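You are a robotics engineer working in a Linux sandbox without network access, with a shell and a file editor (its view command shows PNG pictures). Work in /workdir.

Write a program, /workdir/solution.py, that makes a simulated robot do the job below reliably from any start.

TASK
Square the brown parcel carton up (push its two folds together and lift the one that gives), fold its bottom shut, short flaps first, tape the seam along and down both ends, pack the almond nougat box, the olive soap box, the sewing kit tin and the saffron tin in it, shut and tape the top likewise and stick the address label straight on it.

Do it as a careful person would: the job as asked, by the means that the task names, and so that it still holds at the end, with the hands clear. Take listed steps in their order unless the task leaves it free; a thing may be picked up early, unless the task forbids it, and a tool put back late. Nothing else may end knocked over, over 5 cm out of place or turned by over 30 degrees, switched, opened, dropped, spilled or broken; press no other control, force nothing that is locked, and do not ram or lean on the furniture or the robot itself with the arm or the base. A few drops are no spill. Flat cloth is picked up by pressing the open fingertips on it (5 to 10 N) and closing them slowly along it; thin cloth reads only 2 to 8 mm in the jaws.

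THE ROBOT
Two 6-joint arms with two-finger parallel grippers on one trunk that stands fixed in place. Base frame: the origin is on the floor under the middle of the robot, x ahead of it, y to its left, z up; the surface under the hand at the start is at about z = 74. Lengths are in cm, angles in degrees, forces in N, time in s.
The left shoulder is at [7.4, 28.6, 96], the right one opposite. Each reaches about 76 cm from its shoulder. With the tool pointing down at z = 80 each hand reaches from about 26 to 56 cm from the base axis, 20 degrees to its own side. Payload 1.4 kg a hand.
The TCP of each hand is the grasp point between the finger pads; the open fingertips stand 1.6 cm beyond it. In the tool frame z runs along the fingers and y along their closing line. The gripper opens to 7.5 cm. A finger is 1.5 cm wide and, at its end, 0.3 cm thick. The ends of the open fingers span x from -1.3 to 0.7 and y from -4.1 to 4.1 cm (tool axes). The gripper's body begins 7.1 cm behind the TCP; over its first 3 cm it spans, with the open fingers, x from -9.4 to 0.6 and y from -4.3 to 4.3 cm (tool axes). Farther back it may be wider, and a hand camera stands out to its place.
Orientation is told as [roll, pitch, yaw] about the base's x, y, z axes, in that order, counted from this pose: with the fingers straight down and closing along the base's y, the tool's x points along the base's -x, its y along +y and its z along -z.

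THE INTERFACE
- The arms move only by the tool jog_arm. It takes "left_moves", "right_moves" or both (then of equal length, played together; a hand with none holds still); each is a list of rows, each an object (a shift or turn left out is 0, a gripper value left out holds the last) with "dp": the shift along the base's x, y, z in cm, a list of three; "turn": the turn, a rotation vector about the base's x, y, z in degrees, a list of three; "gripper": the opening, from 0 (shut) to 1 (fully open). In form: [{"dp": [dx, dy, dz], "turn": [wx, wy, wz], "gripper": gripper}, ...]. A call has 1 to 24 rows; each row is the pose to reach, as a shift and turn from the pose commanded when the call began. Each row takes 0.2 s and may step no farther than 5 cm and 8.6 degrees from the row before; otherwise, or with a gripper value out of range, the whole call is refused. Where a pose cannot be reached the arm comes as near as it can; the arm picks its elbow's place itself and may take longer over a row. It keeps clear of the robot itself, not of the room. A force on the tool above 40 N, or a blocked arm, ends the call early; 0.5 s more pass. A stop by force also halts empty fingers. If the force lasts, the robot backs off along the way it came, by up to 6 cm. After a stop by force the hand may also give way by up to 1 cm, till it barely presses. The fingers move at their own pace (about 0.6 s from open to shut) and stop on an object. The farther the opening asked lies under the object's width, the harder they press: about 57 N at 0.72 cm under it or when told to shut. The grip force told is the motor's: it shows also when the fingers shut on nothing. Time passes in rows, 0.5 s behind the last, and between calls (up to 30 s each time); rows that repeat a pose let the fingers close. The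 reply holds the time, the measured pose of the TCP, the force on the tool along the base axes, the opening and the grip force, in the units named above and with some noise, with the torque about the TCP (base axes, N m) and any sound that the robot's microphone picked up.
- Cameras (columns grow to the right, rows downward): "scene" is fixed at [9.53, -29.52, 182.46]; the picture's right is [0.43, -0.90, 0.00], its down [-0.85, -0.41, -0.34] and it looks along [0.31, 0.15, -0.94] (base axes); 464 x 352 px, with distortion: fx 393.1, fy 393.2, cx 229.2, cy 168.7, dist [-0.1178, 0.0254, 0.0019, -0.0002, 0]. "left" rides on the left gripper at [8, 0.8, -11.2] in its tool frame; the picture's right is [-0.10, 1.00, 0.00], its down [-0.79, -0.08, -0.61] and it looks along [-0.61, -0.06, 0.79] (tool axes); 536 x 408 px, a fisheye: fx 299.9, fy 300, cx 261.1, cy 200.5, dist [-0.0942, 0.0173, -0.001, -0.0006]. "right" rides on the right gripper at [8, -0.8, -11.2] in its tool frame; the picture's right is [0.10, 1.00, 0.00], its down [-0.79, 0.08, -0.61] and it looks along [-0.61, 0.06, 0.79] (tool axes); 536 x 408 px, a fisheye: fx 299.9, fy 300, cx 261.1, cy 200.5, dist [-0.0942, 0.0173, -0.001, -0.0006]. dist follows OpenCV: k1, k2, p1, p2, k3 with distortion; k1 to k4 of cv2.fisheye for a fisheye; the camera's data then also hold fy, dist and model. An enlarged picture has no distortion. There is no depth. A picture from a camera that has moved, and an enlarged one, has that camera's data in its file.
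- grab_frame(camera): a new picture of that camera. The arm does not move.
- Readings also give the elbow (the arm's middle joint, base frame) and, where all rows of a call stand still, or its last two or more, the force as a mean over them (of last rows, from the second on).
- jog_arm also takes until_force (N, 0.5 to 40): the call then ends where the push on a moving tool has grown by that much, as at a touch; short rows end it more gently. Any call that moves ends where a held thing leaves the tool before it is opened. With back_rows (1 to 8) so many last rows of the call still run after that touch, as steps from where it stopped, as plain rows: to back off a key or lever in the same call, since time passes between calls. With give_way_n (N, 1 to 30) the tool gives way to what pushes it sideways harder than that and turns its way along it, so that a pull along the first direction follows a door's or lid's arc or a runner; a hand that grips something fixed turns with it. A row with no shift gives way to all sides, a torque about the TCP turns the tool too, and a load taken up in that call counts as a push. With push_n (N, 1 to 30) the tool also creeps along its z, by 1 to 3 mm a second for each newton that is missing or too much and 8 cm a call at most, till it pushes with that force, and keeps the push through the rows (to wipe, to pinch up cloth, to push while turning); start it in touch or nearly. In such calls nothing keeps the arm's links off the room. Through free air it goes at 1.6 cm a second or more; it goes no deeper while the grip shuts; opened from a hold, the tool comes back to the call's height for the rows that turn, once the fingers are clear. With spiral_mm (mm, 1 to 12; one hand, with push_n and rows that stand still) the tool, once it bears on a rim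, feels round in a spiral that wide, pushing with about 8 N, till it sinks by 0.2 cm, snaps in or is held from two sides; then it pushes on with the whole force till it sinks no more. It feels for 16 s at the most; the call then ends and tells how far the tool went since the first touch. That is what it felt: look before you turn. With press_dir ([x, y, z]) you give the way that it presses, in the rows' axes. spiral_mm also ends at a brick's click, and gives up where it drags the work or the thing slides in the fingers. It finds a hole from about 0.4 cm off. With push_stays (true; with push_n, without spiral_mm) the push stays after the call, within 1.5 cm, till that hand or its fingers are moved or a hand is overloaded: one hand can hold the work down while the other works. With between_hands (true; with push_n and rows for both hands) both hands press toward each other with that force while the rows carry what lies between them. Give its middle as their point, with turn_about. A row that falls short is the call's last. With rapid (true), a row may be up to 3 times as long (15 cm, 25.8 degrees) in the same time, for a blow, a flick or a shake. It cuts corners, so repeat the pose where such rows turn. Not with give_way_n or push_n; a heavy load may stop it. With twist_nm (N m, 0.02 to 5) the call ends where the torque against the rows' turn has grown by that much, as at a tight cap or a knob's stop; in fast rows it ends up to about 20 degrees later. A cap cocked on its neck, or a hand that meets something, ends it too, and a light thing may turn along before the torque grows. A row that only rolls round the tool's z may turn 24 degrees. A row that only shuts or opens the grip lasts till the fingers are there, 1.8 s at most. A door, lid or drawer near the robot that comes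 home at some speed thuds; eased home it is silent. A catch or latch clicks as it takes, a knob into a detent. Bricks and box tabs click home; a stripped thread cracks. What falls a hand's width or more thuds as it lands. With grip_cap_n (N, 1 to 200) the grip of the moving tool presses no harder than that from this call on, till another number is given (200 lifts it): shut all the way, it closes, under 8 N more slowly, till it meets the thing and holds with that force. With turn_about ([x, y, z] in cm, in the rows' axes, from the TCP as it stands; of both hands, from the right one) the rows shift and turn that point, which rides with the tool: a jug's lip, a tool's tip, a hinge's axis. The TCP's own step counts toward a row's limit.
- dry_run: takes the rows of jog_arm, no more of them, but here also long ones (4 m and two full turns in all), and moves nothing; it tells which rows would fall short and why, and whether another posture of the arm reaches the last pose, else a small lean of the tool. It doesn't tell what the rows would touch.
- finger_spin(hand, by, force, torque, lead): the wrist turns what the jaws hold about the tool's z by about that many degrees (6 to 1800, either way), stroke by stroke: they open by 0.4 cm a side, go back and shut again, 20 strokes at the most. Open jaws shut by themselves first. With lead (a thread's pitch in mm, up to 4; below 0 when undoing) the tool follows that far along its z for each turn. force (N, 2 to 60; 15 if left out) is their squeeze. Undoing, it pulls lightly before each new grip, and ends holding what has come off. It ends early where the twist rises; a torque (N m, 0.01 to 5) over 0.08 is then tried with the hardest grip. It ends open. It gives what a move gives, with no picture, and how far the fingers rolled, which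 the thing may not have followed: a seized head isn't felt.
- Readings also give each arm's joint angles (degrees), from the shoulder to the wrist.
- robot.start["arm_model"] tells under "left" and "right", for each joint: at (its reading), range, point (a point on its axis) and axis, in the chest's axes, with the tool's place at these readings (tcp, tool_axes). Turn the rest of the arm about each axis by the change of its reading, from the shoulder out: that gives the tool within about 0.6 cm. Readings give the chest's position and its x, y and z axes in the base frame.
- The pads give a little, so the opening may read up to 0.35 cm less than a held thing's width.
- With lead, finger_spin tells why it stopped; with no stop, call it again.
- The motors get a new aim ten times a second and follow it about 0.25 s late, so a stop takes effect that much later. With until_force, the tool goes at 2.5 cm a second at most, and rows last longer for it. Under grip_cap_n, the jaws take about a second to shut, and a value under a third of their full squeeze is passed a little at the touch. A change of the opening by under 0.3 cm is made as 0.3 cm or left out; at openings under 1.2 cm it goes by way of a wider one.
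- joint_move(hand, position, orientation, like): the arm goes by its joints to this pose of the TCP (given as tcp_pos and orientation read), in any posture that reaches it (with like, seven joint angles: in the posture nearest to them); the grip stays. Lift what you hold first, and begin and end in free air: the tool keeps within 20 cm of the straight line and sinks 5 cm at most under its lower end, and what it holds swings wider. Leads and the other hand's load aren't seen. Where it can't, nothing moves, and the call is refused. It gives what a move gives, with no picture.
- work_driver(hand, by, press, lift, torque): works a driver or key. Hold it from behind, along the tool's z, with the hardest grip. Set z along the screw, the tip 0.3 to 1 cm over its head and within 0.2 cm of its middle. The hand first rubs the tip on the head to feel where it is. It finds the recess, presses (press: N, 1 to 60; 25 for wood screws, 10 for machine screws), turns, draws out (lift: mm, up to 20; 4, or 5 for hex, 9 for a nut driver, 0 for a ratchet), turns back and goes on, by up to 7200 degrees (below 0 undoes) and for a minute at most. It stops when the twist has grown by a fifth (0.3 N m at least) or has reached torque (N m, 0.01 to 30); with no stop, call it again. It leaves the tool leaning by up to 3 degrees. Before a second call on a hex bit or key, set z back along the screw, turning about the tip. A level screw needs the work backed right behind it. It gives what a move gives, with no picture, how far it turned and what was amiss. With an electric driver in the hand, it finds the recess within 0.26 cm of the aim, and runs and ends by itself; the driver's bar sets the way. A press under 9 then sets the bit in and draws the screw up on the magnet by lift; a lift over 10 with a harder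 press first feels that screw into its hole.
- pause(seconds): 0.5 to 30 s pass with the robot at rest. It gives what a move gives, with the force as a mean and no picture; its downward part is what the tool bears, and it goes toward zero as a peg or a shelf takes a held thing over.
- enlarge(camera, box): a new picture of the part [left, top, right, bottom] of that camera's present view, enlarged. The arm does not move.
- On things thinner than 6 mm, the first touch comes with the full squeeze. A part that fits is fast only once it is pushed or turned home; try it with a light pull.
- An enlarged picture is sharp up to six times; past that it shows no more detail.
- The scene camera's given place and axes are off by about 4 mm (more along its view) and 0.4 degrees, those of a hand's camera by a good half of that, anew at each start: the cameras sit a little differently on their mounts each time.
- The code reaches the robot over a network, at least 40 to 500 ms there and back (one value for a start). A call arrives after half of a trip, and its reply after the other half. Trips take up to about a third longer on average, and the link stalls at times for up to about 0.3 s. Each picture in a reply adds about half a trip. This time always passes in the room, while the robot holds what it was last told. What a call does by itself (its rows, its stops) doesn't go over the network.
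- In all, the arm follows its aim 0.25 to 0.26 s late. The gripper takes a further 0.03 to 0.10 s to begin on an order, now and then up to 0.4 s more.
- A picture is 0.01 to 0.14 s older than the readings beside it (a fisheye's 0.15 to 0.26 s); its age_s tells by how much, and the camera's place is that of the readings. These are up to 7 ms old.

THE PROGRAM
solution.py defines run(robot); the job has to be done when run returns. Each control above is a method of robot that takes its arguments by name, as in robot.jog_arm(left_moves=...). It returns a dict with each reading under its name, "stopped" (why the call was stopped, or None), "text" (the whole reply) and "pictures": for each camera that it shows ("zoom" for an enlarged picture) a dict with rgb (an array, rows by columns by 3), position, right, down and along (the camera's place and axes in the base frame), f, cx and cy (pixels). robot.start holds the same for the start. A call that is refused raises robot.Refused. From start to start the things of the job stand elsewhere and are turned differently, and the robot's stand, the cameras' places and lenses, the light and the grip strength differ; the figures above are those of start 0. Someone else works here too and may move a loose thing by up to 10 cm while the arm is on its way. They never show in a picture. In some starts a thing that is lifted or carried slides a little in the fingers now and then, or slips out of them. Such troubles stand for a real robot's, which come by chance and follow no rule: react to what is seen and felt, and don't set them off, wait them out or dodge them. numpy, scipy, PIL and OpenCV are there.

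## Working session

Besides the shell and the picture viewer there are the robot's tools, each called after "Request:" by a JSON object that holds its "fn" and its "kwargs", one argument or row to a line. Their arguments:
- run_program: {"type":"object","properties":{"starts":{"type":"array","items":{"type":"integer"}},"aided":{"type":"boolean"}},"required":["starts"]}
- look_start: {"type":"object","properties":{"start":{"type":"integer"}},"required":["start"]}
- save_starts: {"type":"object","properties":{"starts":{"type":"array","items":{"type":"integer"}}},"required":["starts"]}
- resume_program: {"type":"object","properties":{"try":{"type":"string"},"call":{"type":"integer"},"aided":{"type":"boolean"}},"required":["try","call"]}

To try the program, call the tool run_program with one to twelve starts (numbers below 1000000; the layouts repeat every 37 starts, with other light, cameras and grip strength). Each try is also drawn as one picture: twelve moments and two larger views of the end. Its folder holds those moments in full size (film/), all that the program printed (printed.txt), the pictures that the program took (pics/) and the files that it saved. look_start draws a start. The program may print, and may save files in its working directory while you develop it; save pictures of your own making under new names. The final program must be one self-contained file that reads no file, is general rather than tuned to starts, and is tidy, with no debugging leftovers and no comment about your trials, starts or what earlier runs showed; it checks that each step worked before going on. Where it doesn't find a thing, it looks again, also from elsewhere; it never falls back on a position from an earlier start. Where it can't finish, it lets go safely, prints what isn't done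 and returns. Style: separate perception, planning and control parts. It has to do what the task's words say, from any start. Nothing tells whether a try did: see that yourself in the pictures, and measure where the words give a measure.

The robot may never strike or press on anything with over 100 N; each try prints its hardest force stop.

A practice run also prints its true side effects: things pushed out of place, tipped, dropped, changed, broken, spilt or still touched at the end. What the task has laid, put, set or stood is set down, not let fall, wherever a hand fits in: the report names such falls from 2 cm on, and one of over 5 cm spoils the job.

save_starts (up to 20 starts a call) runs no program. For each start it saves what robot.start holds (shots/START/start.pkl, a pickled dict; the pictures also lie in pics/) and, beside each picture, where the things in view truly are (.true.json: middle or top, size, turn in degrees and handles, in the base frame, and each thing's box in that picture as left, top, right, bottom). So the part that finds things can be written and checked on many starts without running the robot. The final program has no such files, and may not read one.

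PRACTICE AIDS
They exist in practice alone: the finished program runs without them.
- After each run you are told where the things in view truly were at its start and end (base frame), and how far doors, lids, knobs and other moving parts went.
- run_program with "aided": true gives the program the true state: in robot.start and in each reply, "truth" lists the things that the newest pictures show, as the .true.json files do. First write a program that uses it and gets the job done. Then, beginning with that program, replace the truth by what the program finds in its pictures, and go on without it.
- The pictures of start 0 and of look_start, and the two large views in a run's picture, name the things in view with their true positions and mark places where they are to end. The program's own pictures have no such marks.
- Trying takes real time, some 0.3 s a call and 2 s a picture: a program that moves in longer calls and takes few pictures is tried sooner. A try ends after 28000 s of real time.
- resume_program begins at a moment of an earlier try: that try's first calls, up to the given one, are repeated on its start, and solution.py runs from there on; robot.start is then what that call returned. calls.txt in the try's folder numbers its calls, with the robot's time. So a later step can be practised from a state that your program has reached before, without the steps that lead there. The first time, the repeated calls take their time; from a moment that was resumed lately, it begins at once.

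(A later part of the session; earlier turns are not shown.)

```bash
cd /workdir; cat src/sq.py src/cheat.py src/dev.py src/e_gun.py src/e_flap.py src/camera.py src/see.py; cat res.py
```

```text
FLAT = 41.2


def carton_balls(corners):
    """Balls along the open ends and the middle of a tube with this cross-section, given as frames."""
    points = [apply(blend(A, B, s), (x, 0, 0)) for A, B in zip(corners, corners[1:]) for s in np.linspace(0, 1, 6)
              for x in np.linspace(-13.5, 13.5, 7)]
    return np.column_stack([points, np.zeros(len(points))])


def opened(left, angle):
    """The right fold of a carton that lies with its left fold here and is opened by this angle."""
    return left + vec(0, -24 - 17 * cosd(angle), 17 * sind(angle) + 0.5)


def reaching(hand, point, yaw=0.0, side=0.0, least=6.0):
    """Fingers as nearly down as the arm allows with its fingertips at this point."""
    leans = np.arange(least, 60, 2.0)
    spares = [min(reach(hand, tip_at(point, down(yaw, lean, side))), 9.0) for lean in leans]
    return down(yaw, leans[np.argmax(spares)], side)


def squeezing(left, right, force, yaw=0.0, leans=(0, 0), down_forces=(2, 0)):
    """Commands that push the folds at these points together."""
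    way, commands = unit(right - left), {}
    for hand, fold, lean, bearing in zip(HANDS, (left, right), leans, down_forces):
        point = fold + 0.4 * MIRROR[hand] * way
        T = tip_at(point, reaching(hand, point, yaw, MIRROR[hand] * lean))
        commands[hand] = pressing(hand, T, -MIRROR[hand] * force * way - bearing * EZ, point)
    return commands


def unfolding(left, angle, force):
    """Commands that follow the carton as it opens; the right hand ends by pressing its corner over."""
    right = opened(left, angle)
    way = unit(right - left)
    behind = left + 0.4 * EY + np.interp(angle, (35, 50), (0, 1.3)) * EZ
    R = reaching("right", right, 0, np.interp(angle, (28, 50, 100, 150), (-8, 3, -35, -35)), 8 + min(angle, 100) / 10)
    return {"left": pressing("left", tip_at(behind, reaching("left", behind, 0, -np.interp(angle, (40, 100), (29, 48)))),
                             force * way - np.interp(angle, (30, 40), (1.5, 0)) * EZ, behind),
            "right": pressing("right", pose(right - R @ vec(-0.3, 0.6, 0), R),
                              -force * way - np.interp(angle, (80, 100), (0, 3)) * EZ, right)}


def squaring_places(room):
    """Where the left fold lies while the carton is popped open, and while it is pressed over."""
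    obstacles = Obstacles(room.blocks(("table", "carton")))

    def rating(x, y, outline):
        balls = carton_balls([pose((x, y + dy, TABLE + z)) for dy, z in outline])
        return min(obstacles.gap(balls), 2.5) - max(room.near + 6 - x, 0)

    xs, ys = np.arange(34.0, 50), np.arange(-12.0, 26)
    over = [(12, 12), (0, 0), (-24, 0), (-34, 12)]
    end = max(itertools.product(xs, ys), key=lambda p: rating(*p, over) - abs(p[0] - 41) / 8 - abs(p[1] - 10) / 15)
    start = max(ys, key=lambda y: rating(end[0], y, [(9, 5), (4, 0), (0, 0), (-24, 0), (-42, 6)]) - abs(y - 18) / 15)
    return vec(end[0], start, TABLE), vec(*end, TABLE)


def foldrep(a, tag=''):
    a.look('scene'); T = a.truth(); w = T.get('back wall') or {}; c = T.get('inside', {})
    print(f'[{a.n}]', tag, w.get('now'), 'fold', w.get('pivot'), c.get('yaw'), 'tips', *[np.round(a.fingertip(h), 1) for h in HANDS], 'side', *[round(math.degrees(math.asin(a.at(h)[1, 2]))) for h in HANDS], 'F', *[np.round(a.force(h)) for h in HANDS])


def pop(arms, flat, place):
    """Push the folds together, lift the right one and push on till the carton gives. Returns that force."""
    yaw = yaw_of(flat[:3, 0])
    across, obstacles = heading(yaw - 90), Obstacles(arms.room.blocks(("table", "carton")))

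    def beside(offset, z):
        left = apply(flat, (offset, FLAT / 2 + 1.1, z))
        return squeezing(left, left + (FLAT + 2.2) * across, 0, yaw, down_forces=(0, 0))

    offset = max((0, -2, 2, -4, 4), key=lambda d: -abs(d) / 8 + min(1.0, *(
        margin(Body(hand), [(T, obstacles)]) for hand, T in beside(d, 0).items())))
    left, place = apply(flat, (offset, FLAT / 2, 0)), place + offset * EX
    arms.travel(beside(offset, 7), grip=dict.fromkeys(HANDS, 0))
    arms.move(together([beside(offset, -0.7)]), step=1.5)

    def held(share, force, lift, leans):
        turned, at = yaw * (1 - share), left + share * (place - left)
        return squeezing(at, at + FLAT * unit(FLAT * heading(turned - 90) + lift * EZ), force, turned, leans, (2, 2 * (lift == 0)))

    way = [held(0, 0, 0, (0, 0)), held(0, 9, 0, (0, 0)), held(0, 9, 3, (0, 8)), held(0, 9, 7, (0, 14))]
    arms.move(together(way + [held(share, 9, 7, (29 * share ** 2, 14)) for share in (0.25, 0.5, 0.75, 1)]), step=1.5)
    widest = arms.span() + 0.06 * 9
    for force, lean in ((14, 6), (18, -4), (21, -12), (24, -15), (27, -18), (30, -18), (33, -18)):
        stop = arms.move(together([held(1, force, 7.5, (29, lean))]), step=1.5, turn=4.0)
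        width = arms.span() + 0.06 * force
        print(force, round(width - widest, 2), end='; ')
        if stop or arms.span() < 36:
            break
        if width < widest - 0.6:
            return offset
        widest = max(widest, width)
    foldrep(arms)
    raise Failure("the flat carton does not give")


def square_up(arms, flat, seconds):
    start, end = squaring_places(arms.room); print('places', start, end)
    offset = pop(arms, flat, start); wallrep(arms, 'popped')
    start = start + offset * EX; end = end + offset * EX
    forces = [(28, 18), (33, 10), (40, 6), (50, 4)] + [(a, 3 if a < 90 else 1.5) for a in range(55, 101, 5)]
    arms.move(together([unfolding(start + np.clip((a - 50) / 45, 0, 1) * (end - start), a, f) for a, f in forces]), step=2)
    wallrep(arms, '100')
    off = shifted(arms.aim["left"], (0, 4, 2))
    arms.move({"left": [off, shifted(off, (-2, 5, 8)), pose((34, end[1] + 24, 97), down(0, 0, -20))]}, hold=0)
    arms.move({"right": [unfolding(end, angle, 0)["right"] for angle in range(105, 151, 5)]}, step=2)
    wallrep(arms, 'over')
    arms.wait(seconds)
    back = [unfolding(end, angle, 0)["right"] for angle in range(140, 79, -10)]
    arms.move({"right": back + [shifted(back[-1], (0, -8, 6))]}, step=2)
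    wallrep(arms, 'rests')


# ---- development only: the survey from the truth ----
def park(a):
    a.travel({h: rest_pose(h) for h in HANDS})
GOODS = {"almond nougat box": (5, 12.5, 2.6), "olive soap box": (5.4, 8.5, 3.4), "sewing kit tin": (5.6, 9.2, 2.4), "saffron tin": (4.6, 6.6, 2.4)}
def survey(a, move=True):
    room = a.room
    T = dict(a.truth())
    room.things['low'] = [span((17, -120, 74), (120, 80, 82))]
    room.things['leaflet'] = leaflet_blocks(57, -5)
    if move: park(a)
    cam = a.look('scene'); T.update(a.truth())
    pickle.dump((a.state['pictures'], T), open('survey.pkl', 'wb'))
    del room.things['low']
    near, left, foot, end = find_bounds(cam)
    room.near, room.left, room.foot = near, left, foot
    g = T['red tape gun']; l = T['address label']
    room.gun = pose(g['centre'], rot(EZ, g['yaw']))
    room.things.update(wall=[span((-40, left + 0.5, 60), (120, 90, 170))], leaflet=leaflet_blocks(foot, end - 20.5) + leaflet_blocks(foot, end - 62),
                       gun=[block(room.gun @ pose((-9, -1.7, 0)), (13, 3, 3)), block(room.gun @ pose((3.7, .9, 0)), (11, 11, 5.8)), block(room.gun @ pose((12, -3.5, 0)), (7, 6, 5.8))],
                       feeder=[block(pose(l['centre'], rot(EZ, l['yaw'] + 90)) @ pose((1.8, 0, -3.8)), (15, 12, 7.6))], rest=[span((25, -100, 74), (70, -56, 82))])
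    room.goods = {k: pose(T[k]['centre'], rot(EZ, T[k]['yaw'])) for k in GOODS if k in T}
    for k, P in room.goods.items(): room.things[k] = [block(P, GOODS[k])]
    c = T['inside']; yaw = c['yaw'] + 90
    flat = pose(np.r_[c['top'][:2], 74] + 4.5 * heading(yaw) - 8.5 * heading(yaw + 90), rot(EZ, yaw))
    print('bounds', np.round((near, left, foot, end), 1), 'flat', flat[:2, 3], yaw, 'gun', room.gun[:2, 3])
    pickle.dump(room.__dict__, open('room.pkl', 'wb'))
    return flat
def wallrep(a, tag=''):
    a.look('scene'); T = a.truth(); w = T.get('left wall') or T.get('right wall') or {}
    print(f'[{a.n}]', tag, w.get('now'), T.get('inside', {}).get('top'), T.get('inside', {}).get('yaw'))
def true_tube(a):
    a.look('scene'); T = a.truth(); c = T['inside']; yaw = c['yaw'] + 90; w = (T.get('left wall') or T.get('right wall'))['now']
    p = np.r_[c['top'][:2], 0] + 4.5 * heading(yaw) - 8.6 * cosd(w) * heading(yaw + 90)
    return (p[0], p[1], yaw, 0), w
def work_spot(room, yaws=(-45, -15, 0)):
    obstacles = Obstacles(room.blocks(("table", "carton", "trunk")))
    ring = np.array([(x, y, z, 0) for x in np.linspace(-9, 9, 5) for y in np.linspace(-12.5, 12.5, 7) for z in (0, 8, 16)], float)
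    def rating(x, y):
        gap = min(obstacles.gap(placed(pose((x, y, TABLE), rot(EZ, a)), ring)) for a in yaws)
        return min(gap, 6) - 2 * max(room.near + 13 - x, 0) - abs(x - 38) / 3 - abs(y - 0) / 8
    return max(itertools.product(np.arange(32., 52), np.arange(-14., 16)), key=lambda p: rating(*p))
def true_standing(a):
    a.look('scene'); T = a.truth(); c = T['inside']
    P = [t for k, t in T.items() if k.endswith('flap') and t['pivot'][2] > 88]
    print('standing', c['top'], c['yaw'], [(k[:5], t['pivot'][:2], round(t['now'])) for k, t in T.items() if k.endswith('flap') and t['pivot'][2] > 88], (T.get('left wall') or T.get('right wall') or {}).get('now'))
def true_box(a, legs=FLAP):
    """Sets the room's carton from the truth and returns (x, y, yaw, 90)."""
    a.look('scene'); T = a.truth(); old = a.room.carton
    P = [(k, vec(*t['centre']), vec(*t['pivot'])) for k, t in T.items() if k.endswith('wall')]
    F = [(k, vec(*t['pivot']), vec(*t['axis'])) for k, t in T.items() if k.endswith('flap') and abs(t['axis'][2]) < .2]
    guess = old.T[:3, 3]; est = []; yaws = []
    for k, p, ax in F:
        short = k.split()[0] in ('left', 'right'); n = unit(np.cross(ax, EZ)); n *= np.sign(n @ (p - guess))
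        est.append(p[:2] - n[:2] * (12.17 if short else 8.67)); yaws.append(wrap(yaw_of(n) - 90 * short - old.yaw, 180) + old.yaw)
    x, y = np.mean(est, axis=0); yaw = float(np.mean(yaws))
    a.room.carton = old.moved(carton_pose(x, y, yaw, 90, legs)); print(f'true box {x:.1f} {y:.1f} {yaw:.1f}')
    return (x, y, yaw, 90)


# ---- development only ----
import pickle
np.set_printoptions(suppress=True, linewidth=200, precision=2)
_Arms = Arms
class Arms(_Arms):
    def __init__(self, robot, room):
        super().__init__(robot, room)
        self.n = globals().get('N0', 0); self.log = []; self.extra = None
        if globals().get('AIM0'): self.aim = {h: np.array(T) for h, T in AIM0.items()}
    def call(self, name, **k):
        r = super().call(name, **k); self.n += 1
        if r.get('heard'): print('  HEARD', self.n, r['heard'])
        if r.get('stopped'): print('  STOP', self.n, r['stopped'][:110])
        for key in r:
            if 'out of reach' in key: print('  SHORT', self.n, key[:5], r[key][:110])
        return r
    def play(self, rows, grip=None, **o):
        for h, P in rows.items():
            m = min((reach(h, T), k) for k, T in enumerate(P))
            if m[0] < -1.5: print('  !! reach', self.n, h, round(m[0], 1), np.round(joints_for(h, P[m[1]])[0]))
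        s = super().play(rows, grip, **o)
        self.log.append((self.n, dict(self.aim))); pickle.dump(self.log, open('log.pkl', 'wb'))
        return s
    def truth(self):
        return {t["name"].replace("brown parcel carton ", ""): t for t in self.state.get("truth", [])}
    def show(self, tag="", hands=HANDS):
        s = f"[{self.n}] {tag}"
        for h in hands:
            T, A = self.at(h), self.aim[h]
            s += f" | {h[0]} {np.round(T[:3, 3], 1)} e{np.round(T[:3, 3] - A[:3, 3], 1)} r{np.round(rotvec(T[:3, :3] @ A[:3, :3].T), 0)} F{np.round(self.force(h), 0)} o{self.opening(h)}"
        print(s)
    def zoom_at(self, P, r):
        if not hasattr(self, 'scene'): self.scene = self.look('scene')
        s = self.scene; u, v = s.project(np.array(P, float)); k = r * s.f[0] / np.linalg.norm(np.array(P) - s.T[:3, 3])
        return self.enlarge("scene", [max(0, u - k), max(0, v - k * .76), min(464, u + k), min(352, v + k * .76)])
_route = route
def route(body, A, B, obstacles):
    nodes, lack = _route(body, A, B, obstacles)
    if lack > .8: print('  route lacks', body.hand, round(lack, 1), len(nodes))
    return nodes, lack
def leaflet_blocks(foot, y, yaw=0):
    return [block(pose((foot, y, TABLE), rot(EZ, yaw) @ rot(EY, 32)) @ pose((5, 0, 15.5)), (10, 41, 31.5))]
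def room7():
    r = Room()
    r.things.update(wall=[span((-40, 54, 60), (120, 90, 170))], leaflet=leaflet_blocks(72, -3.5), gun=[block(pose((48, 26.3, 76.9)), (30.7, 12.5, 5.8))], feeder=[block(pose((53.1, 42.5, 77.7)), (16, 12, 7.6))],
                    goods=[span((30, -55, 74), (66, -27, 77.6))], rest=[span((30, -100, 74), (70, -55, 82))])
    return r
def flaps(a, tag=''):
    a.look('scene'); T = a.truth()
    print(f"[{a.n}] {tag}", {k.replace(" flap", "").replace("bottom", "b").replace("top", "t"): round(t["now"]) for k, t in T.items() if "now" in t and (abs(t["now"]) > 3 and "back wall" not in k)}, T.get("inside", {}).get("top"), T.get("inside", {}).get("yaw"))
def boxrep(a, tag=''):
    a.look('scene'); T = a.truth(); g = lambda k, f: T.get(k, {}).get(f)
    ax = g('left wall', 'axis') or g('right wall', 'axis') or [0, 0, 0]
    print(f'[{a.n}]', tag, 'L', g('left wall', 'centre'), 'R', g('right wall', 'centre'), 'sq', g('left wall', 'now') or g('right wall', 'now'), 'tilt', round(math.degrees(math.atan2(ax[2], -ax[0]))),
          '| tips', *[np.round(a.fingertip(h), 1) for h in HANDS], 'F', *[np.round(a.force(h)) for h in HANDS])
def crep(a, tag=''):
    a.look('scene'); T = a.truth(); C = inv(a.room.carton.T); s = ''
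    for k, t in T.items():
        if 'now' in t and ('wall' in k and 'back' not in k or 'flap' in k and t['pivot'][2] > a.room.carton.T[2, 3]):
            s += f" {k.split()[0][0]}{k.split()[1][0]} {t['now']:.0f}" + (f"@{np.round(apply(C, t['pivot'])[:2], 1)}" if 'flap' in k else '')
    print(f'[{a.n}]', tag, s, '| tips', *[np.round(apply(C, a.fingertip(h)) - 5.05 * EZ, 1) for h in HANDS], 'F', *[np.round(C[:3, :3] @ a.force(h)) for h in HANDS])
def load_room(a):
    a.room.__dict__.update(ROOM)
ROLLER=vec(14.1,-5.1,0); COM=vec(2,0,0)
def gun_at(r,t,g):
    X=-cosd(g)*EZ-sind(g)*t; Y=-cosd(g)*t+sind(g)*EZ
    return pose(r,np.column_stack([X,Y,np.cross(X,Y)]))@pose(-ROLLER)
def loaded(h,T,loads):
    q=joints_for(h,T)[0]; w=np.zeros(6)
    for F,p in loads: w+=np.r_[F,np.cross((p-T[:3,3])/100,F)]
    return arm_frames(h,q+np.degrees(jacobian(h,q).T@w/JOINT_STIFFNESS))[-1]@inv(arm_frames(h,q)[-1])@T
def gtruth(a,tag=''):
    t=a.truth().get('red tape gun'); print(tag,{k:v for k,v in t.items() if k not in('name','box')} if t else None)
GF=pose((-4.5,-1.7,0),down(180))
def gcmd(G,F=(0,0,0),g=GF):
    return loaded('left',G@g,[(vec(0,0,4),apply(G,COM)),(np.array(F,float),apply(G,ROLLER))])
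def grep(a,tag,g=GF):
    G=a.at('left')@inv(g); 
    print(f'[{a.n}]',tag,'roller',np.round(apply(G,ROLLER),1),'X',np.round(G[:3,0],2),'F',a.state['left_ft_force'],'M',a.state['left_wrist_torque'],a.state['left_opening'],a.state.get('sound',''))
def gun_true(a):
    t=a.truth()['red tape gun']; c=np.array(t['centre']); m=np.array(t['handles'][0])
    Y=a.at('left')[:3,1]; d=c-m
    n=unit(np.cross(d,Y)); X=rot(n,-math.degrees(math.atan2(1.7,9.4)))@unit(d)
    return pose(c,np.column_stack([X,np.cross(n,X),n]))
def gun_at2(r,g):
    return gun_at(np.array(r,float),-EY,g)
g57=np.array([[0.9377, 0.1003, 0.3328, -12.7132], [-0.0946, 0.995, -0.0336, -1.6697], [-0.3345, 0.0, 0.9424, -0.622], [0.0, 0.0, 0.0, 1.0]])
g57[:3,:3]=Rotation.from_matrix(g57[:3,:3]).as_matrix()
C=vec(40.5,-3,92.4)
def sf(h,t,r=6,x=-2.5,side=25,F=0):
    s=-MIRROR[h]
    p=C+vec(x,s*(12.2-r*sind(t)+.5*cosd(t)),r*cosd(t)+.4*sind(t))
    return P(h,p,down(0,12,-s*side),-F*vec(0,s*cosd(t),sind(t)))
def lf(h,t,r=6.5,F=0,y=0):
    s=-1 if h=='left' else 1
    p=C+vec(s*(8.7-r*sind(t)+.8*cosd(t)),y-MIRROR[h]*1.0,.4+r*cosd(t)+.4*sind(t))
    return P(h,p,down(0,10 if h=='left' else 25,MIRROR[h]*38),-F*vec(s*cosd(t),0,sind(t)))
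def sg(h,t,r=6,F=0,lean=20):
    s=-MIRROR[h]
    p=C+vec(0,s*(12.2-r*sind(t)+.7*cosd(t)),r*cosd(t)+.4*sind(t))
    return P(h,p,down(-90*s,lean),-F*vec(0,s*cosd(t),sind(t)))
def lg(h,t,r=5.8,F=0,y=0):
    s=-1 if h=='left' else 1
    p=C+vec(s*(8.7-r*sind(t)+.8*cosd(t)),y,.4+r*cosd(t)+.4*sind(t))
    return P(h,p,down(0,5 if h=='left' else 25-t/6,MIRROR[h]*40),-F*vec(s*cosd(t),0,sind(t)))
def hold(y,z,F=0,lean=35):
    return P('right',C+vec(0,y,z),down(90,lean),-F*EZ)


# ======================================================================================
# Perception
# ======================================================================================

class Camera:
    """A picture with its camera model."""

    def __init__(self, data):
        self.rgb = np.asarray(data["rgb"], np.uint8) if "rgb" in data else None
        self.T = pose(data["position"], Rotation.from_matrix(
            np.column_stack([data["right"], data["down"], data["along"]])).as_matrix())
        self.f = vec(data["f"], data.get("fy", data["f"]))
        self.c = vec(data["cx"], data["cy"])
        self.dist = np.array(data.get("dist", [0.0] * 5), float)
        self.fisheye = data.get("model") == "fisheye"

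    def project(self, points):
        p = apply(inv(self.T), points)
        k = self.dist
        if self.fisheye:
            r = np.maximum(np.hypot(p[..., 0], p[..., 1]), 1e-9)
            t = np.minimum(np.arctan2(r, p[..., 2]), 1.6)
            t2 = t * t
            xy = p[..., :2] * (t * (1 + t2 * (k[0] + t2 * (k[1] + t2 * (k[2] + t2 * k[3])))) / r)[..., None]
        else:
            z = np.maximum(p[..., 2], 1e-3)
            x, y = p[..., 0] / z, p[..., 1] / z
            r2 = np.minimum(x * x + y * y, 1.5)
            s = 1 + r2 * (k[0] + r2 * (k[1] + r2 * k[4]))
            xy = np.stack([x * s + 2 * k[2] * x * y + k[3] * (r2 + 2 * x * x),
                           y * s + k[2] * (r2 + 2 * y * y) + 2 * k[3] * x * y], -1)
        return xy * self.f + self.c

    def rays(self, pixels):
        pixels = np.asarray(pixels, float)
        xy = (pixels - self.c) / self.f
        k = self.dist
        if self.fisheye:
            r = np.maximum(np.linalg.norm(xy, axis=-1), 1e-9)
            t = r.copy()
            for _ in range(12):
                t2 = t * t
                t = np.minimum(r / (1 + t2 * (k[0] + t2 * (k[1] + t2 * (k[2] + t2 * k[3])))), 1.6)
            d = np.concatenate([xy * (np.sin(t) / r)[..., None], np.cos(t)[..., None]], -1)
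        else:
            K = np.eye(3)
            xy = cv2.undistortPoints(xy.reshape(-1, 1, 2), K, k).reshape(xy.shape)
            d = np.concatenate([xy, np.ones_like(xy[..., :1])], -1)
            d /= np.linalg.norm(d, axis=-1, keepdims=True)
        return d @ self.T[:3, :3].T

    def on_plane(self, pixels, z):
        d = self.rays(pixels)
        return self.T[:3, 3] + d * ((z - self.T[2, 3]) / d[..., 2])[..., None]


class Plan:
    """A picture redrawn as a map of the level plane at height z; rows run along x, columns along y."""

    def __init__(self, camera, z, low=(10, -70), high=(90, 70), cell=0.3):
        self.low, self.cell = vec(*low), cell
        self.x, self.y = np.meshgrid(*(np.arange(a, b, cell) for a, b in zip(low, high)), indexing="ij")
        uv = camera.project(np.stack([self.x, self.y, np.full_like(self.x, z)], -1)).astype(np.float32)
        self.rgb = cv2.remap(camera.rgb, uv[..., 0], uv[..., 1], cv2.INTER_LINEAR).astype(np.float32)
        self.seen = ((uv > 0) & (uv < vec(*camera.rgb.shape[1::-1]) - 1)).all(axis=-1)


def tint(rgb):
    """Log ratios of red and of blue to green: the same in light and shade."""
    logs = np.log(np.asarray(rgb, np.float32) + 6)
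    return logs[..., ::2] - logs[..., 1:2]


def table_tint(plan):
    """The commonest greenish tint of a map of the table."""
    tints = tint(cv2.blur(plan.rgb, (3, 3)))[plan.seen & (plan.rgb[..., 1] > 35) & (plan.x > 25)]
    tints = tints[tints.sum(axis=1) < -0.16]
    counts, *edges = np.histogram2d(*tints.T, bins=60, range=[(-0.9, 0.3), (-0.8, 0.4)])
    peak = np.unravel_index(np.argmax(ndimage.gaussian_filter(counts, 1.5)), counts.shape)
    return vec(edges[0][peak[0]], edges[1][peak[1]]) + 0.01


def step_in(profile, width):
    """The index at which a profile rises most."""
    kernel = np.r_[np.ones(width), -np.ones(width)]
    return int(np.argmax(np.convolve(profile, kernel, "valid"))) + width


def find_bounds(camera):
    """The table's near edge (x), its left edge (y), and the foot (x) and left end (y) of the leaflet that stands on it."""
    plan = Plan(camera, TABLE)
    bare = (np.linalg.norm(tint(cv2.blur(plan.rgb, (3, 3))) - table_tint(plan), axis=-1) < 0.11) & plan.seen
    x, y = plan.x[:, 0], plan.y[0]
    near = x[step_in(bare[x < 42][:, y < 42].mean(axis=1), 8)]
    left = y[::-1][step_in(bare[x > near + 2][:, y > 36].mean(axis=0)[::-1], 8)]
    beyond = x > near + 30
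    foot = x[::-1][step_in(bare[beyond][:, (y > left - 75) & (y < left - 45)].mean(axis=1)[::-1], 6)]
    end = y[step_in(bare[(x > foot + 0.5) & (x < foot + 3)].mean(axis=0) * (y > left - 55), 10)]
    return near, left, foot, end
import sys,glob,pickle
# res.py run call [roomrun] -> prints code that restores the commanded poses and the room
run=sorted(glob.glob(f'/workdir/runs/{sys.argv[1]}*'))[-1]; n=int(sys.argv[2])
L=[e for e in pickle.load(open(run+'/log.pkl','rb')) if e[0]<=n]
print(f"N0={n}\nAIM0=",{h:T.round(6).tolist() for h,T in L[-1][1].items()} if L else None)
s=run.split('_')[-1]; rs=sorted(glob.glob(f'/workdir/runs/*_{s}/room.pkl'))
if rs: print('ROOM=pickle.loads(',pickle.dumps(pickle.load(open(rs[-1],'rb'))),')')
```

```bash
cd /workdir; ls runs | tail -30; ls runs/101_start7; tail -40 solution.py; ls runs/057_start7 runs/063_start7
```

```text
080_start7
081_start7
082_start7
083_start7
084_start7
085_start7
086_start7
087_start7
088_start7
089_start7
090_start7
091_start7
092_start7
093_start7
094_start16
094_start22
094_start31
094_start7
095_start16
095_start22
095_start31
096_start16
097_start16
098_start16
098_start17
098_start31
098_start7
099_start7
100_start7
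101_start7
calls.txt
film
film.png
log.pkl
pics
printed.txt
solution.py
        return pressing(hand, touching(point, turned(hand, R, yaw), inward), force * inward + 0.6 * (force > 0) * EZ, point)
    axes = {}
    for hand in HANDS:
        A, B = room.around(first), room.around(last)
        def stroke(R):
            return [(command(hand, R, *path[0], 0, 3), A), (command(hand, R, *path[0], 0), A), (command(hand, R, *path[-1], 0), B),
                    (command(hand, R, *path[2], 0), B), (command(hand, R, *path[-1], 0, 3), B)]
        axes[hand], spare = best_of(Body(hand, tips=False), tool_options(start[2] / 2, 10, MIRROR[hand] * 55), stroke, 1.2)
        print(hand, spare, axes[hand][:, 2])
    both = lambda *a: {hand: command(hand, axes[hand], *a) for hand in HANDS}
    arms.travel(both(*path[0], 0, 3), grip=dict.fromkeys(HANDS, 0))
    arms.move(together([both(*path[0], 0), both(*path[0], 15)]), step=1.2, turn=3, grip_cap_n=200); boxrep(arms, 'pinched')
    arms.move(together([both(*p, 15) for p in path[1:3]]), step=1.2, hold=3); boxrep(arms, 'hang')
    arms.move(together([both(*p, 15) for p in path[3:]]), step=1.0); boxrep(arms, 'laid')
    arms.move(together([both(*path[-1], 0), both(*path[-1], 0, 3)]), step=1.2, turn=3); boxrep(arms, 'free')
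    room.carton = Carton(carton_pose(*end, 0), 0, 90)


def fold_flaps(arms, sides, last, seconds):
    carton = arms.room.carton
    styles, spare = plan_creasing(arms.room, sides, last); print('styles', styles, round(spare, 1))
    both = lambda angle, share=1.0: {hand: creasing(carton, hand, sides[hand], angle, styles[hand], share) for hand in HANDS}
    arms.travel(both(-40), grip=dict.fromkeys(HANDS, 0))
    way = [both(angle) for angle in (-20, -5, 4, 12, *range(20, last + 1, 10))]
    for k in range(0, len(way), 7):
        arms.move(together(way[k:k + 7]), step=1.2, turn=4.0); crep(arms)
    arms.wait(seconds)
    rest = last // 2
    back = [both(last + s * (rest - last), 1 - s) for s in np.linspace(0.2, 1, 5)] + [both(rest - 30, 0)]
    arms.move(together(back + [{hand: shifted(T, 3 * EZ) for hand, T in back[-1].items()}]), step=2.5)
    carton.upper.update(dict.fromkeys(sides.values(), 90 if last > 120 else 47)); crep(arms, 'let go')
N0=30
AIM0= {'left': [[-0.866025, 0.0, 0.5, 24.0], [-0.0, 1.0, -0.0, 29.0], [-0.5, -0.0, -0.866025, 108.0], [0.0, 0.0, 0.0, 1.0]], 'right': [[-0.496732, 0.819152, 0.286788, 18.0], [0.709406, 0.573576, -0.409576, -50.0], [-0.5, -0.0, -0.866025, 106.0], [0.0, 0.0, 0.0, 1.0]]}
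ROOM=pickle.loads( b"\x80\x04\x95\x06\x0f\x00\x00\x00\x00\x00\x00}\x94(\x8c\x06things\x94}\x94(\x8c\x05table\x94]\x94\x8c\x16numpy._core.multiarray\x94\x8c\x0c_reconstruct\x94\x93\x94\x8c\x05numpy\x94\x8c\x07ndarray\x94\x93\x94K\x00\x85\x94C\x01b\x94\x87\x94R\x94(K\x01K\x04K\x04\x86\x94h\x08\x8c\x05dtype\x94\x93\x94\x8c\x02f8\x94\x89\x88\x87\x94R\x94(K\x03\x8c\x01<\x94NNNJ\xff\xff\xff\xffJ\xff\xff\xff\xffK\x00t\x94b\x89C\x80\x00\x00\x00\x00\x00\x00\xf0?\x00\x00\x00\x00\x00\x00\x00\x00\x00\x00\x00\x00\x00\x00\x00\x00\x00\x00\x00\x00\x00 Q@\x00\x00\x00\x00\x00\x00\x00\x00\x00\x00\x00\x00\x00\x00\xf0?\x00\x00\x00\x00\x00\x00\x00\x00\x00\x00\x00\x00\x00\x004\xc0\x00\x00\x00\x00\x00\x00\x00\x00\x00\x00\x00\x00\x00\x00\x00\x00\x00\x00\x00\x00\x00\x00\xf0?\x00\x00\x00\x00\x00\xc0P@\x00\x00\x00\x00\x00\x00\x00\x00\x00\x00\x00\x00\x00\x00\x00\x00\x00\x00\x00\x00\x00\x00\x00\x00\x00\x00\x00\x00\x00\x00\xf0?\x94t\x94bh\x07h\nK\x00\x85\x94h\x0c\x87\x94R\x94(K\x01K\x03\x85\x94h\x14\x89C\x18\x00\x00\x00\x00\x00\xc0I@\x00\x00\x00\x00\x00\x00Y@\x00\x00\x00\x00\x00\x00\x1c@\x94t\x94b\x86\x94a\x8c\x05trunk\x94]\x94(h\x07h\nK\x00\x85\x94h\x0c\x87\x94R\x94(K\x01K\x04K\x04\x86\x94h\x14\x89C\x80\x00\x00\x00\x00\x00\x00\xf0?\x00\x00\x00\x00\x00\x00\x00\x00\x00\x00\x00\x00\x00\x00\x00\x00\x00\x00\x00\x00\x00\x00\x02\xc0\x00\x00\x00\x00\x00\x00\x00\x00\x00\x00\x00\x00\x00\x00\xf0?\x00\x00\x00\x00\x00\x00\x00\x00\x00\x00\x00\x00\x00\x00\x00\x00\x00\x00\x00\x00\x00\x00\x00\x00\x00\x00\x00\x00\x00\x00\x00\x00\x00\x00\x00\x00\x00\x00\xf0?\x00\x00\x00\x00\x00 R@\x00\x00\x00\x00\x00\x00\x00\x00\x00\x00\x00\x00\x00\x00\x00\x00\x00\x00\x00\x00\x00\x00\x00\x00\x00\x00\x00\x00\x00\x00\xf0?\x94t\x94bh\x07h\nK\x00\x85\x94h\x0c\x87\x94R\x94(K\x01K\x03\x85\x94h\x14\x89C\x18\x00\x00\x00\x00\x00\xc01@\x00\x00\x00\x00\x00\x00J@\x00\x00\x00\x00\x00\x00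)@\x94t\x94b\x86\x94h\x07h\nK\x00\x85\x94h\x0c\x87\x94R\x94(K\x01K\x04K\x04\x86\x94h\x14\x89C\x80\x00\x00\x00\x00\x00\x00\xf0?\x00\x00\x00\x00\x00\x00\x00\x00\x00\x00\x00\x00\x00\x00\x00\x00\x00\x00\x00\x00\x00\x00!\xc0\x00\x00\x00\x00\x00\x00\x00\x00\x00\x00\x00\x00\x00\x00\xf0?\x00\x00\x00\x00\x00\x00\x00\x00\x00\x00\x00\x00\x00\x00\x00\x00\x00\x00\x00\x00\x00\x00\x00\x00\x00\x00\x00\x00\x00\x00\x00\x00\x00\x00\x00\x00\x00\x00\xf0?\x00\x00\x00\x00\x00\xc0\\@\x00\x00\x00\x00\x00\x00\x00\x00\x00\x00\x00\x00\x00\x00\x00\x00\x00\x00\x00\x00\x00\x00\x00\x00\x00\x00\x00\x00\x00\x00\xf0?\x94t\x94bh\x07h\nK\x00\x85\x94h\x0c\x87\x94R\x94(K\x01K\x03\x85\x94h\x14\x89C\x18\x00\x00\x00\x00\x00\x00'@\x00\x00\x00\x00\x00\x00\x14@\x00\x00\x00\x00\x00\x80K@\x94t\x94b\x86\x94e\x8c\x04wall\x94]\x94h\x07h\nK\x00\x85\x94h\x0c\x87\x94R\x94(K\x01K\x04K\x04\x86\x94h\x14\x89C\x80\x00\x00\x00\x00\x00\x00\xf0?\x00\x00\x00\x00\x00\x00\x00\x00\x00\x00\x00\x00\x00\x00\x00\x00\x00\x00\x00\x00\x00\x00D@\x00\x00\x00\x00\x00\x00\x00\x00\x00\x00\x00\x00\x00\x00\xf0?\x00\x00\x00\x00\x00\x00\x00\x00\n3333\x03R@\x00\x00\x00\x00\x00\x00\x00\x00\x00\x00\x00\x00\x00\x00\x00\x00\x00\x00\x00\x00\x00\x00\xf0?\x00\x00\x00\x00\x00\xc0\\@\x00\x00\x00\x00\x00\x00\x00\x00\x00\x00\x00\x00\x00\x00\x00\x00\x00\x00\x00\x00\x00\x00\x00\x00\x00\x00\x00\x00\x00\x00\xf0?\x94t\x94bh\x07h\nK\x00\x85\x94h\x0c\x87\x94R\x94(K\x01K\x03\x85\x94h\x14\x89C\x18\x00\x00\x00\x00\x00\x00T@\xd83333\xf31@\x00\x00\x00\x00\x00\x80K@\x94t\x94b\x86\x94a\x8c\x07leaflet\x94]\x94(h\x07h\nK\x00\x85\x94h\x0c\x87\x94R\x94(K\x01K\x04K\x04\x86\x94h\x14\x89C\x80E\xa9\xcd\xc25#\xeb?\x00\x00\x00\x00\x00\x00\x00\x00*\xdd\xac>\x19\xf5\xe0?\xd6]\x99\x8et#U@\x00\x00\x00\x00\x00\x00\x00\x00\x00\x00\x00\x00\x00\x00\xf0?\x00\x00\x00\x00\x00\x00\x00\x00\xc0mffff\x02\xc0*\xdd\xac>\x19\xf5\xe0\xbf\x00\x00\x00\x00\x00\x00\x00\x00E\xa9\xcd\xc25#\xeb?\xdc&$\x86\xb0\x1fU@\x00\x00\x00\x00\x00\x00\x00\x00\x00\x00\x00\x00\x00\x00\x00\x00\x00\x00\x00\x00\x00\x00\x00\x00\x00\x00\x00\x00\x00\x00\xf0?\x94t\x94bh\x07h\nK\x00\x85\x94h\x0c\x87\x94R\x94(K\x01K\x03\x85\x94h\x14\x89C\x18\x00\x00\x00\x00\x00\x00\x14@\x00\x00\x00\x00\x00\x804@\x00\x00\x00\x00\x00\x80/@\x94t\x94b\x86\x94h\x07h\nK\x00\x85\x94h\x0c\x87\x94R\x94(K\x01K\x04K\x04\x86\x94h\x14\x89C\x80E\xa9\xcd\xc25#\xeb?\x00\x00\x00\x00\x00\x00\x00\x00*\xdd\xac>\x19\xf5\xe0?\xd6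]\x99\x8et#U@\x00\x00\x00\x00\x00\x00\x00\x00\x00\x00\x00\x00\x00\x00\xf0?\x00\x00\x00\x00\x00\x00\x00\x00\xdcffff\xe6E\xc0*\xdd\xac>\x19\xf5\xe0\xbf\x00\x00\x00\x00\x00\x00\x00\x00E\xa9\xcd\xc25#\xeb?\xdc&$\x86\xb0\x1fU@\x00\x00\x00\x00\x00\x00\x00\x00\x00\x00\x00\x00\x00\x00\x00\x00\x00\x00\x00\x00\x00\x00\x00\x00\x00\x00\x00\x00\x00\x00\xf0?\x94t\x94bh\x07h\nK\x00\x85\x94h\x0c\x87\x94R\x94(K\x01K\x03\x85\x94h\x14\x89C\x18\x00\x00\x00\x00\x00\x00\x14@\x00\x00\x00\x00\x00\x804@\x00\x00\x00\x00\x00\x80/@\x94t\x94b\x86\x94e\x8c\x03gun\x94]\x94(h\x07h\nK\x00\x85\x94h\x0c\x87\x94R\x94(K\x01K\x04K\x04\x86\x94h\x14\x89C\x80\x00\x00\x00\x00\x00\x00\xf0?\x00\x00\x00\x00\x00\x00\x00\x00\x00\x00\x00\x00\x00\x00\x00\x00333333D@\x00\x00\x00\x00\x00\x00\x00\x00\x00\x00\x00\x00\x00\x00\xf0?\x00\x00\x00\x00\x00\x00\x00\x00\xcd\xcc\xcc\xcc\xcc\xcc8@\x00\x00\x00\x00\x00\x00\x00\x00\x00\x00\x00\x00\x00\x00\x00\x00\x00\x00\x00\x00\x00\x00\xf0?\x9a\x99\x99\x99\x999S@\x00\x00\x00\x00\x00\x00\x00\x00\x00\x00\x00\x00\x00\x00\x00\x00\x00\x00\x00\x00\x00\x00\x00\x00\x00\x00\x00\x00\x00\x00\xf0?\x94t\x94bh\x07h\nK\x00\x85\x94h\x0c\x87\x94R\x94(K\x01K\x03\x85\x94h\x14\x89C\x18\x00\x00\x00\x00\x00\x00\x1a@\x00\x00\x00\x00\x00\x00\xf8?\x00\x00\x00\x00\x00\x00\xf8?\x94t\x94b\x86\x94h\x07h\nK\x00\x85\x94h\x0c\x87\x94R\x94(K\x01K\x04K\x04\x86\x94h\x14\x89C\x80\x00\x00\x00\x00\x00\x00\xf0?\x00\x00\x00\x00\x00\x00\x00\x00\x00\x00\x00\x00\x00\x00\x00\x00\xcd\xcc\xcc\xcc\xcc\x8cJ@\x00\x00\x00\x00\x00\x00\x00\x00\x00\x00\x00\x00\x00\x00\xf0?\x00\x00\x00\x00\x00\x00\x00\x00ffffff;@\x00\x00\x00\x00\x00\x00\x00\x00\x00\x00\x00\x00\x00\x00\x00\x00\x00\x00\x00\x00\x00\x00\xf0?\x9a\x99\x99\x99\x999S@\x00\x00\x00\x00\x00\x00\x00\x00\x00\x00\x00\x00\x00\x00\x00\x00\x00\x00\x00\x00\x00\x00\x00\x00\x00\x00\x00\x00\x00\x00\xf0?\x94t\x94bh\x07h\nK\x00\x85\x94h\x0c\x87\x94R\x94(K\x01K\x03\x85\x94h\x14\x89C\x18\x00\x00\x00\x00\x00\x00\x16@\x00\x00\x00\x00\x00\x00\x16@333333\x07@\x94t\x94b\x86\x94h\x07h\nK\x00\x85\x94h\x0c\x87\x94R\x94(K\x01K\x04K\x04\x86\x94h\x14\x89C\x80\x00\x00\x00\x00\x00\x00\xf0?\x00\x00\x00\x00\x00\x00\x00\x00\x00\x00\x00\x00\x00\x00\x00\x0033333\xb3N@\x00\x00\x00\x00\x00\x00\x00\x00\x00\x00\x00\x00\x00\x00\xf0?\x00\x00\x00\x00\x00\x00\x00\x00\x00\x00\x00\x00\x00\x007@\x00\x00\x00\x00\x00\x00\x00\x00\x00\x00\x00\x00\x00\x00\x00\x00\x00\x00\x00\x00\x00\x00\xf0?\x9a\x99\x99\x99\x999S@\x0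0\x00\x00\x00\x00\x00\x00\x00\x00\x00\x00\x00\x00\x00\x00\x00\x00\x00\x00\x00\x00\x00\x00\x00\x00\x00\x00\x00\x00\x00\xf0?\x94t\x94bh\x07h\nK\x00\x85\x94h\x0c\x87\x94R\x94(K\x01K\x03\x85\x94h\x14\x89C\x18\x00\x00\x00\x00\x00\x00\x0c@\x00\x00\x00\x00\x00\x00\x08@333333\x07@\x94t\x94b\x86\x94e\x8c\x06feeder\x94]\x94h\x07h\nK\x00\x85\x94h\x0c\x87\x94R\x94(K\x01K\x04K\x04\x86\x94h\x14\x89C\x80\x00\x00\x00\x00\x00\x00\xf0?\x00\x00\x00\x00\x00\x00\x00\x00\x00\x00\x00\x00\x00\x00\x00\x00fffff&J@\x00\x00\x00\x00\x00\x00\x00\x00\x00\x00\x00\x00\x00\x00\xf0?\x00\x00\x00\x00\x00\x00\x00\x00\x00\x00\x00\x00\x00@E@\x00\x00\x00\x00\x00\x00\x00\x00\x00\x00\x00\x00\x00\x00\x00\x00\x00\x00\x00\x00\x00\x00\xf0?\xcd\xcc\xcc\xcc\xcclS@\x00\x00\x00\x00\x00\x00\x00\x00\x00\x00\x00\x00\x00\x00\x00\x00\x00\x00\x00\x00\x00\x00\x00\x00\x00\x00\x00\x00\x00\x00\xf0?\x94t\x94bh\x07h\nK\x00\x85\x94h\x0c\x87\x94R\x94(K\x01K\x03\x85\x94h\x14\x89C\x18\x00\x00\x00\x00\x00\x00\x1e@\x00\x00\x00\x00\x00\x00\x18@ffffff\x0e@\x94t\x94b\x86\x94a\x8c\x04rest\x94]\x94h\x07h\nK\x00\x85\x94h\x0c\x87\x94R\x94(K\x01K\x04K\x04\x86\x94h\x14\x89C\x80\x00\x00\x00\x00\x00\x00\xf0?\x00\x00\x00\x00\x00\x00\x00\x00\x00\x00\x00\x00\x00\x00\x00\x00\x00\x00\x00\x00\x00\xc0G@\x00\x00\x00\x00\x00\x00\x00\x00\x00\x00\x00\x00\x00\x00\xf0?\x00\x00\x00\x00\x00\x00\x00\x00\x00\x00\x00\x00\x00\x80S\xc0\x00\x00\x00\x00\x00\x00\x00\x00\x00\x00\x00\x00\x00\x00\x00\x00\x00\x00\x00\x00\x00\x00\xf0?\x00\x00\x00\x00\x00\x80S@\x00\x00\x00\x00\x00\x00\x00\x00\x00\x00\x00\x00\x00\x00\x00\x00\x00\x00\x00\x00\x00\x00\x00\x00\x00\x00\x00\x00\x00\x00\xf0?\x94t\x94bh\x07h\nK\x00\x85\x94h\x0c\x87\x94R\x94(K\x01K\x03\x85\x94h\x14\x89C\x18\x00\x00\x00\x00\x00\x806@\x00\x00\x00\x00\x00\x006@\x00\x00\x00\x00\x00\x00\x10@\x94t\x94b\x86\x94a\x8c\x11almond nougat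 box\x94]\x94h\x07h\nK\x00\x85\x94h\x0c\x87\x94R\x94(K\x01K\x04K\x04\x86\x94h\x14\x89C\x80\x8a\xaf\xf5\x97\xc0\xfe\xef?\x1e\xdd\x89+\x0b\xdf\x91?\x00\x00\x00\x00\x00\x00\x00\x00333333N@\x1e\xdd\x89+\x0b\xdf\x91\xbf\x8a\xaf\xf5\x97\xc0\xfe\xef?\x00\x00\x00\x00\x00\x00\x00\x00\x9a\x99\x99\x99\x99\xd9E\xc0\x00\x00\x00\x00\x00\x00\x00\x00\x00\x00\x00\x00\x00\x00\x00\x00\x00\x00\x00\x00\x00\x00\xf0?33333\xd3R@\x00\x00\x00\x00\x00\x00\x00\x00\x00\x00\x00\x00\x00\x00\x00\x00\x00\x00\x00\x00\x00\x00\x00\x00\x00\x00\x00\x00\x00\x00\xf0?\x94t\x94bh\x07h\nK\x00\x85\x94h\x0c\x87\x94R\x94(K\x01K\x03\x85\x94h\x14\x89C\x18\x00\x00\x00\x00\x00\x00\x04@\x00\x00\x00\x00\x00\x00\x19@\xcd\xcc\xcc\xcc\xcc\xcc\xf4?\x94t\x94b\x86\x94a\x8c\x0eolive soap box\x94]\x94h\x07h\nK\x00\x85\x94h\x0c\x87\x94R\x94(K\x01K\x04K\x04\x86\x94h\x14\x89C\x807\xdc\xf7\xc9X\xde\xa1?g\x05\xbfx\x02\xfb\xef?\x00\x00\x00\x00\x00\x00\x00\x00\x00\x00\x00\x00\x00\x80C@g\x05\xbfx\x02\xfb\xef\xbf7\xdc\xf7\xc9X\xde\xa1?\x00\x00\x00\x00\x00\x00\x00\x00333333?\xc0\x00\x00\x00\x00\x00\x00\x00\x00\x00\x00\x00\x00\x00\x00\x00\x00\x00\x00\x00\x00\x00\x00\xf0?\xcd\xcc\xcc\xcc\xcc\xecR@\x00\x00\x00\x00\x00\x00\x00\x00\x00\x00\x00\x00\x00\x00\x00\x00\x00\x00\x00\x00\x00\x00\x00\x00\x00\x00\x00\x00\x00\x00\xf0?\x94t\x94bh\x07h\nK\x00\x85\x94h\x0c\x87\x94R\x94(K\x01K\x03\x85\x94h\x14\x89C\x18\x9a\x99\x99\x99\x99\x99\x05@\x00\x00\x00\x00\x00\x00\x11@333333\xfb?\x94t\x94b\x86\x94a\x8c\x0esewing kit tin\x94]\x94h\x07h\nK\x00\x85\x94h\x0c\x87\x94R\x94(K\x01K\x04K\x04\x86\x94h\x14\x89C\x80\xdd\xcd\x00\xd0\x1b\xd6\xd4?\xca\xb4\xfe+\xb0A\xee?\x00\x00\x00\x00\x00\x00\x00\x00\x9a\x99\x99\x99\x99\x99I@\xca\xb4\xfe+\xb0A\xee\xbf\xdd\xcd\x00\xd0\x1b\xd6\xd4?\x00\x00\x00\x00\x00\x00\x00\x00\x00\x00\x00\x00\x00\x80>\xc0\x00\x00\x00\x00\x00\x00\x00\x00\x00\x00\x00\x00\x00\x00\x00\x00\x00\x00\x00\x00\x00\x00\xf0?\xcd\xcc\xcc\xcc\xcc\xccR@\x00\x00\x00\x00\x00\x00\x00\x00\x00\x00\x00\x00\x00\x00\x00\x00\x00\x00\x00\x00\x00\x00\x00\x00\x00\x00\x00\x00\x00\x00\xf0?\x94t\x94bh\x07h\nK\x00\x85\x94h\x0c\x87\x94R\x94(K\x01K\x03\x85\x94h\x14\x89C\x18ffffff\x06@ffffff\x12@333333\xf3?\x94t\x94b\x86\x94a\x8c\x0bsaffron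 tin\x94]\x94h\x07h\nK\x00\x85\x94h\x0c\x87\x94R\x94(K\x01K\x04K\x04\x86\x94h\x14\x89C\x80\x16\x9e\x8d\x96l\xd0\xc1\xbfz\x940\xa9F\xb0\xef?\x00\x00\x00\x00\x00\x00\x00\x00333333B@z\x940\xa9F\xb0\xef\xbf\x16\x9e\x8d\x96l\xd0\xc1\xbf\x00\x00\x00\x00\x00\x00\x00\x00\x9a\x99\x99\x99\x99YG\xc0\x00\x00\x00\x00\x00\x00\x00\x00\x00\x00\x00\x00\x00\x00\x00\x00\x00\x00\x00\x00\x00\x00\xf0?\xcd\xcc\xcc\xcc\xcc\xccR@\x00\x00\x00\x00\x00\x00\x00\x00\x00\x00\x00\x00\x00\x00\x00\x00\x00\x00\x00\x00\x00\x00\x00\x00\x00\x00\x00\x00\x00\x00\xf0?\x94t\x94bh\x07h\nK\x00\x85\x94h\x0c\x87\x94R\x94(K\x01K\x03\x85\x94h\x14\x89C\x18ffffff\x02@ffffff\n@333333\xf3?\x94t\x94b\x86\x94au\x8c\x06carton\x94N\x8c\x04near\x94h\x05\x8c\x06scalar\x94\x93\x94h\x11\x8c\x02f8\x94\x89\x88\x87\x94R\x94(K\x03h\x15NNNJ\xff\xff\xff\xffJ\xff\xff\xff\xffK\x00t\x94bC\x08\x0b\x00\x00\x00\x00\x80:@\x94\x86\x94R\x94\x8c\x04left\x94h\xedh\xf0C\x08(\xcc\xcc\xcc\xcc\xccJ@\x94\x86\x94R\x94\x8c\x04foot\x94h\xedh\xf0C\x08qffff\x06R@\x94\x86\x94R\x94hgh\x07h\nK\x00\x85\x94h\x0c\x87\x94R\x94(K\x01K\x04K\x04\x86\x94h\x14\x89C\x80\x00\x00\x00\x00\x00\x00\xf0?\x00\x00\x00\x00\x00\x00\x00\x00\x00\x00\x00\x00\x00\x00\x00\x0033333\xb3H@\x00\x00\x00\x00\x00\x00\x00\x00\x00\x00\x00\x00\x00\x00\xf0?\x00\x00\x00\x00\x00\x00\x00\x00\x00\x00\x00\x00\x00\x80:@\x00\x00\x00\x00\x00\x00\x00\x00\x00\x00\x00\x00\x00\x00\x00\x00\x00\x00\x00\x00\x00\x00\xf0?\x9a\x99\x99\x99\x999S@\x00\x00\x00\x00\x00\x00\x00\x00\x00\x00\x00\x00\x00\x00\x00\x00\x00\x00\x00\x00\x00\x00\x00\x00\x00\x00\x00\x00\x00\x00\xf0?\x94t\x94b\x8c\x05goods\x94}\x94(h\xaeh\xb2h\xbdh\xc1h\xcch\xd0h\xdbh\xdfuu." )
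def run(robot):
    a=Arms(robot,Room()); load_room(a)
    a.room.carton=Carton(carton_pose(40.6,0.7,-16))
    carry(a,(40.6,0.7,-16,90),(39,0,-45,90),FLAP); park(a); true_box(a)
    fold_flaps(a,dict(left='left',right='right'),150,10); true_box(a)
    fold_flaps(a,dict(left='near',right='far'),90,0); true_box(a)
runs/057_start7:
calls.txt
film
film.png
log.pkl
pics
printed.txt
solution.py

runs/063_start7:
calls.txt
film
film.png
log.pkl
pics
printed.txt
solution.py
```

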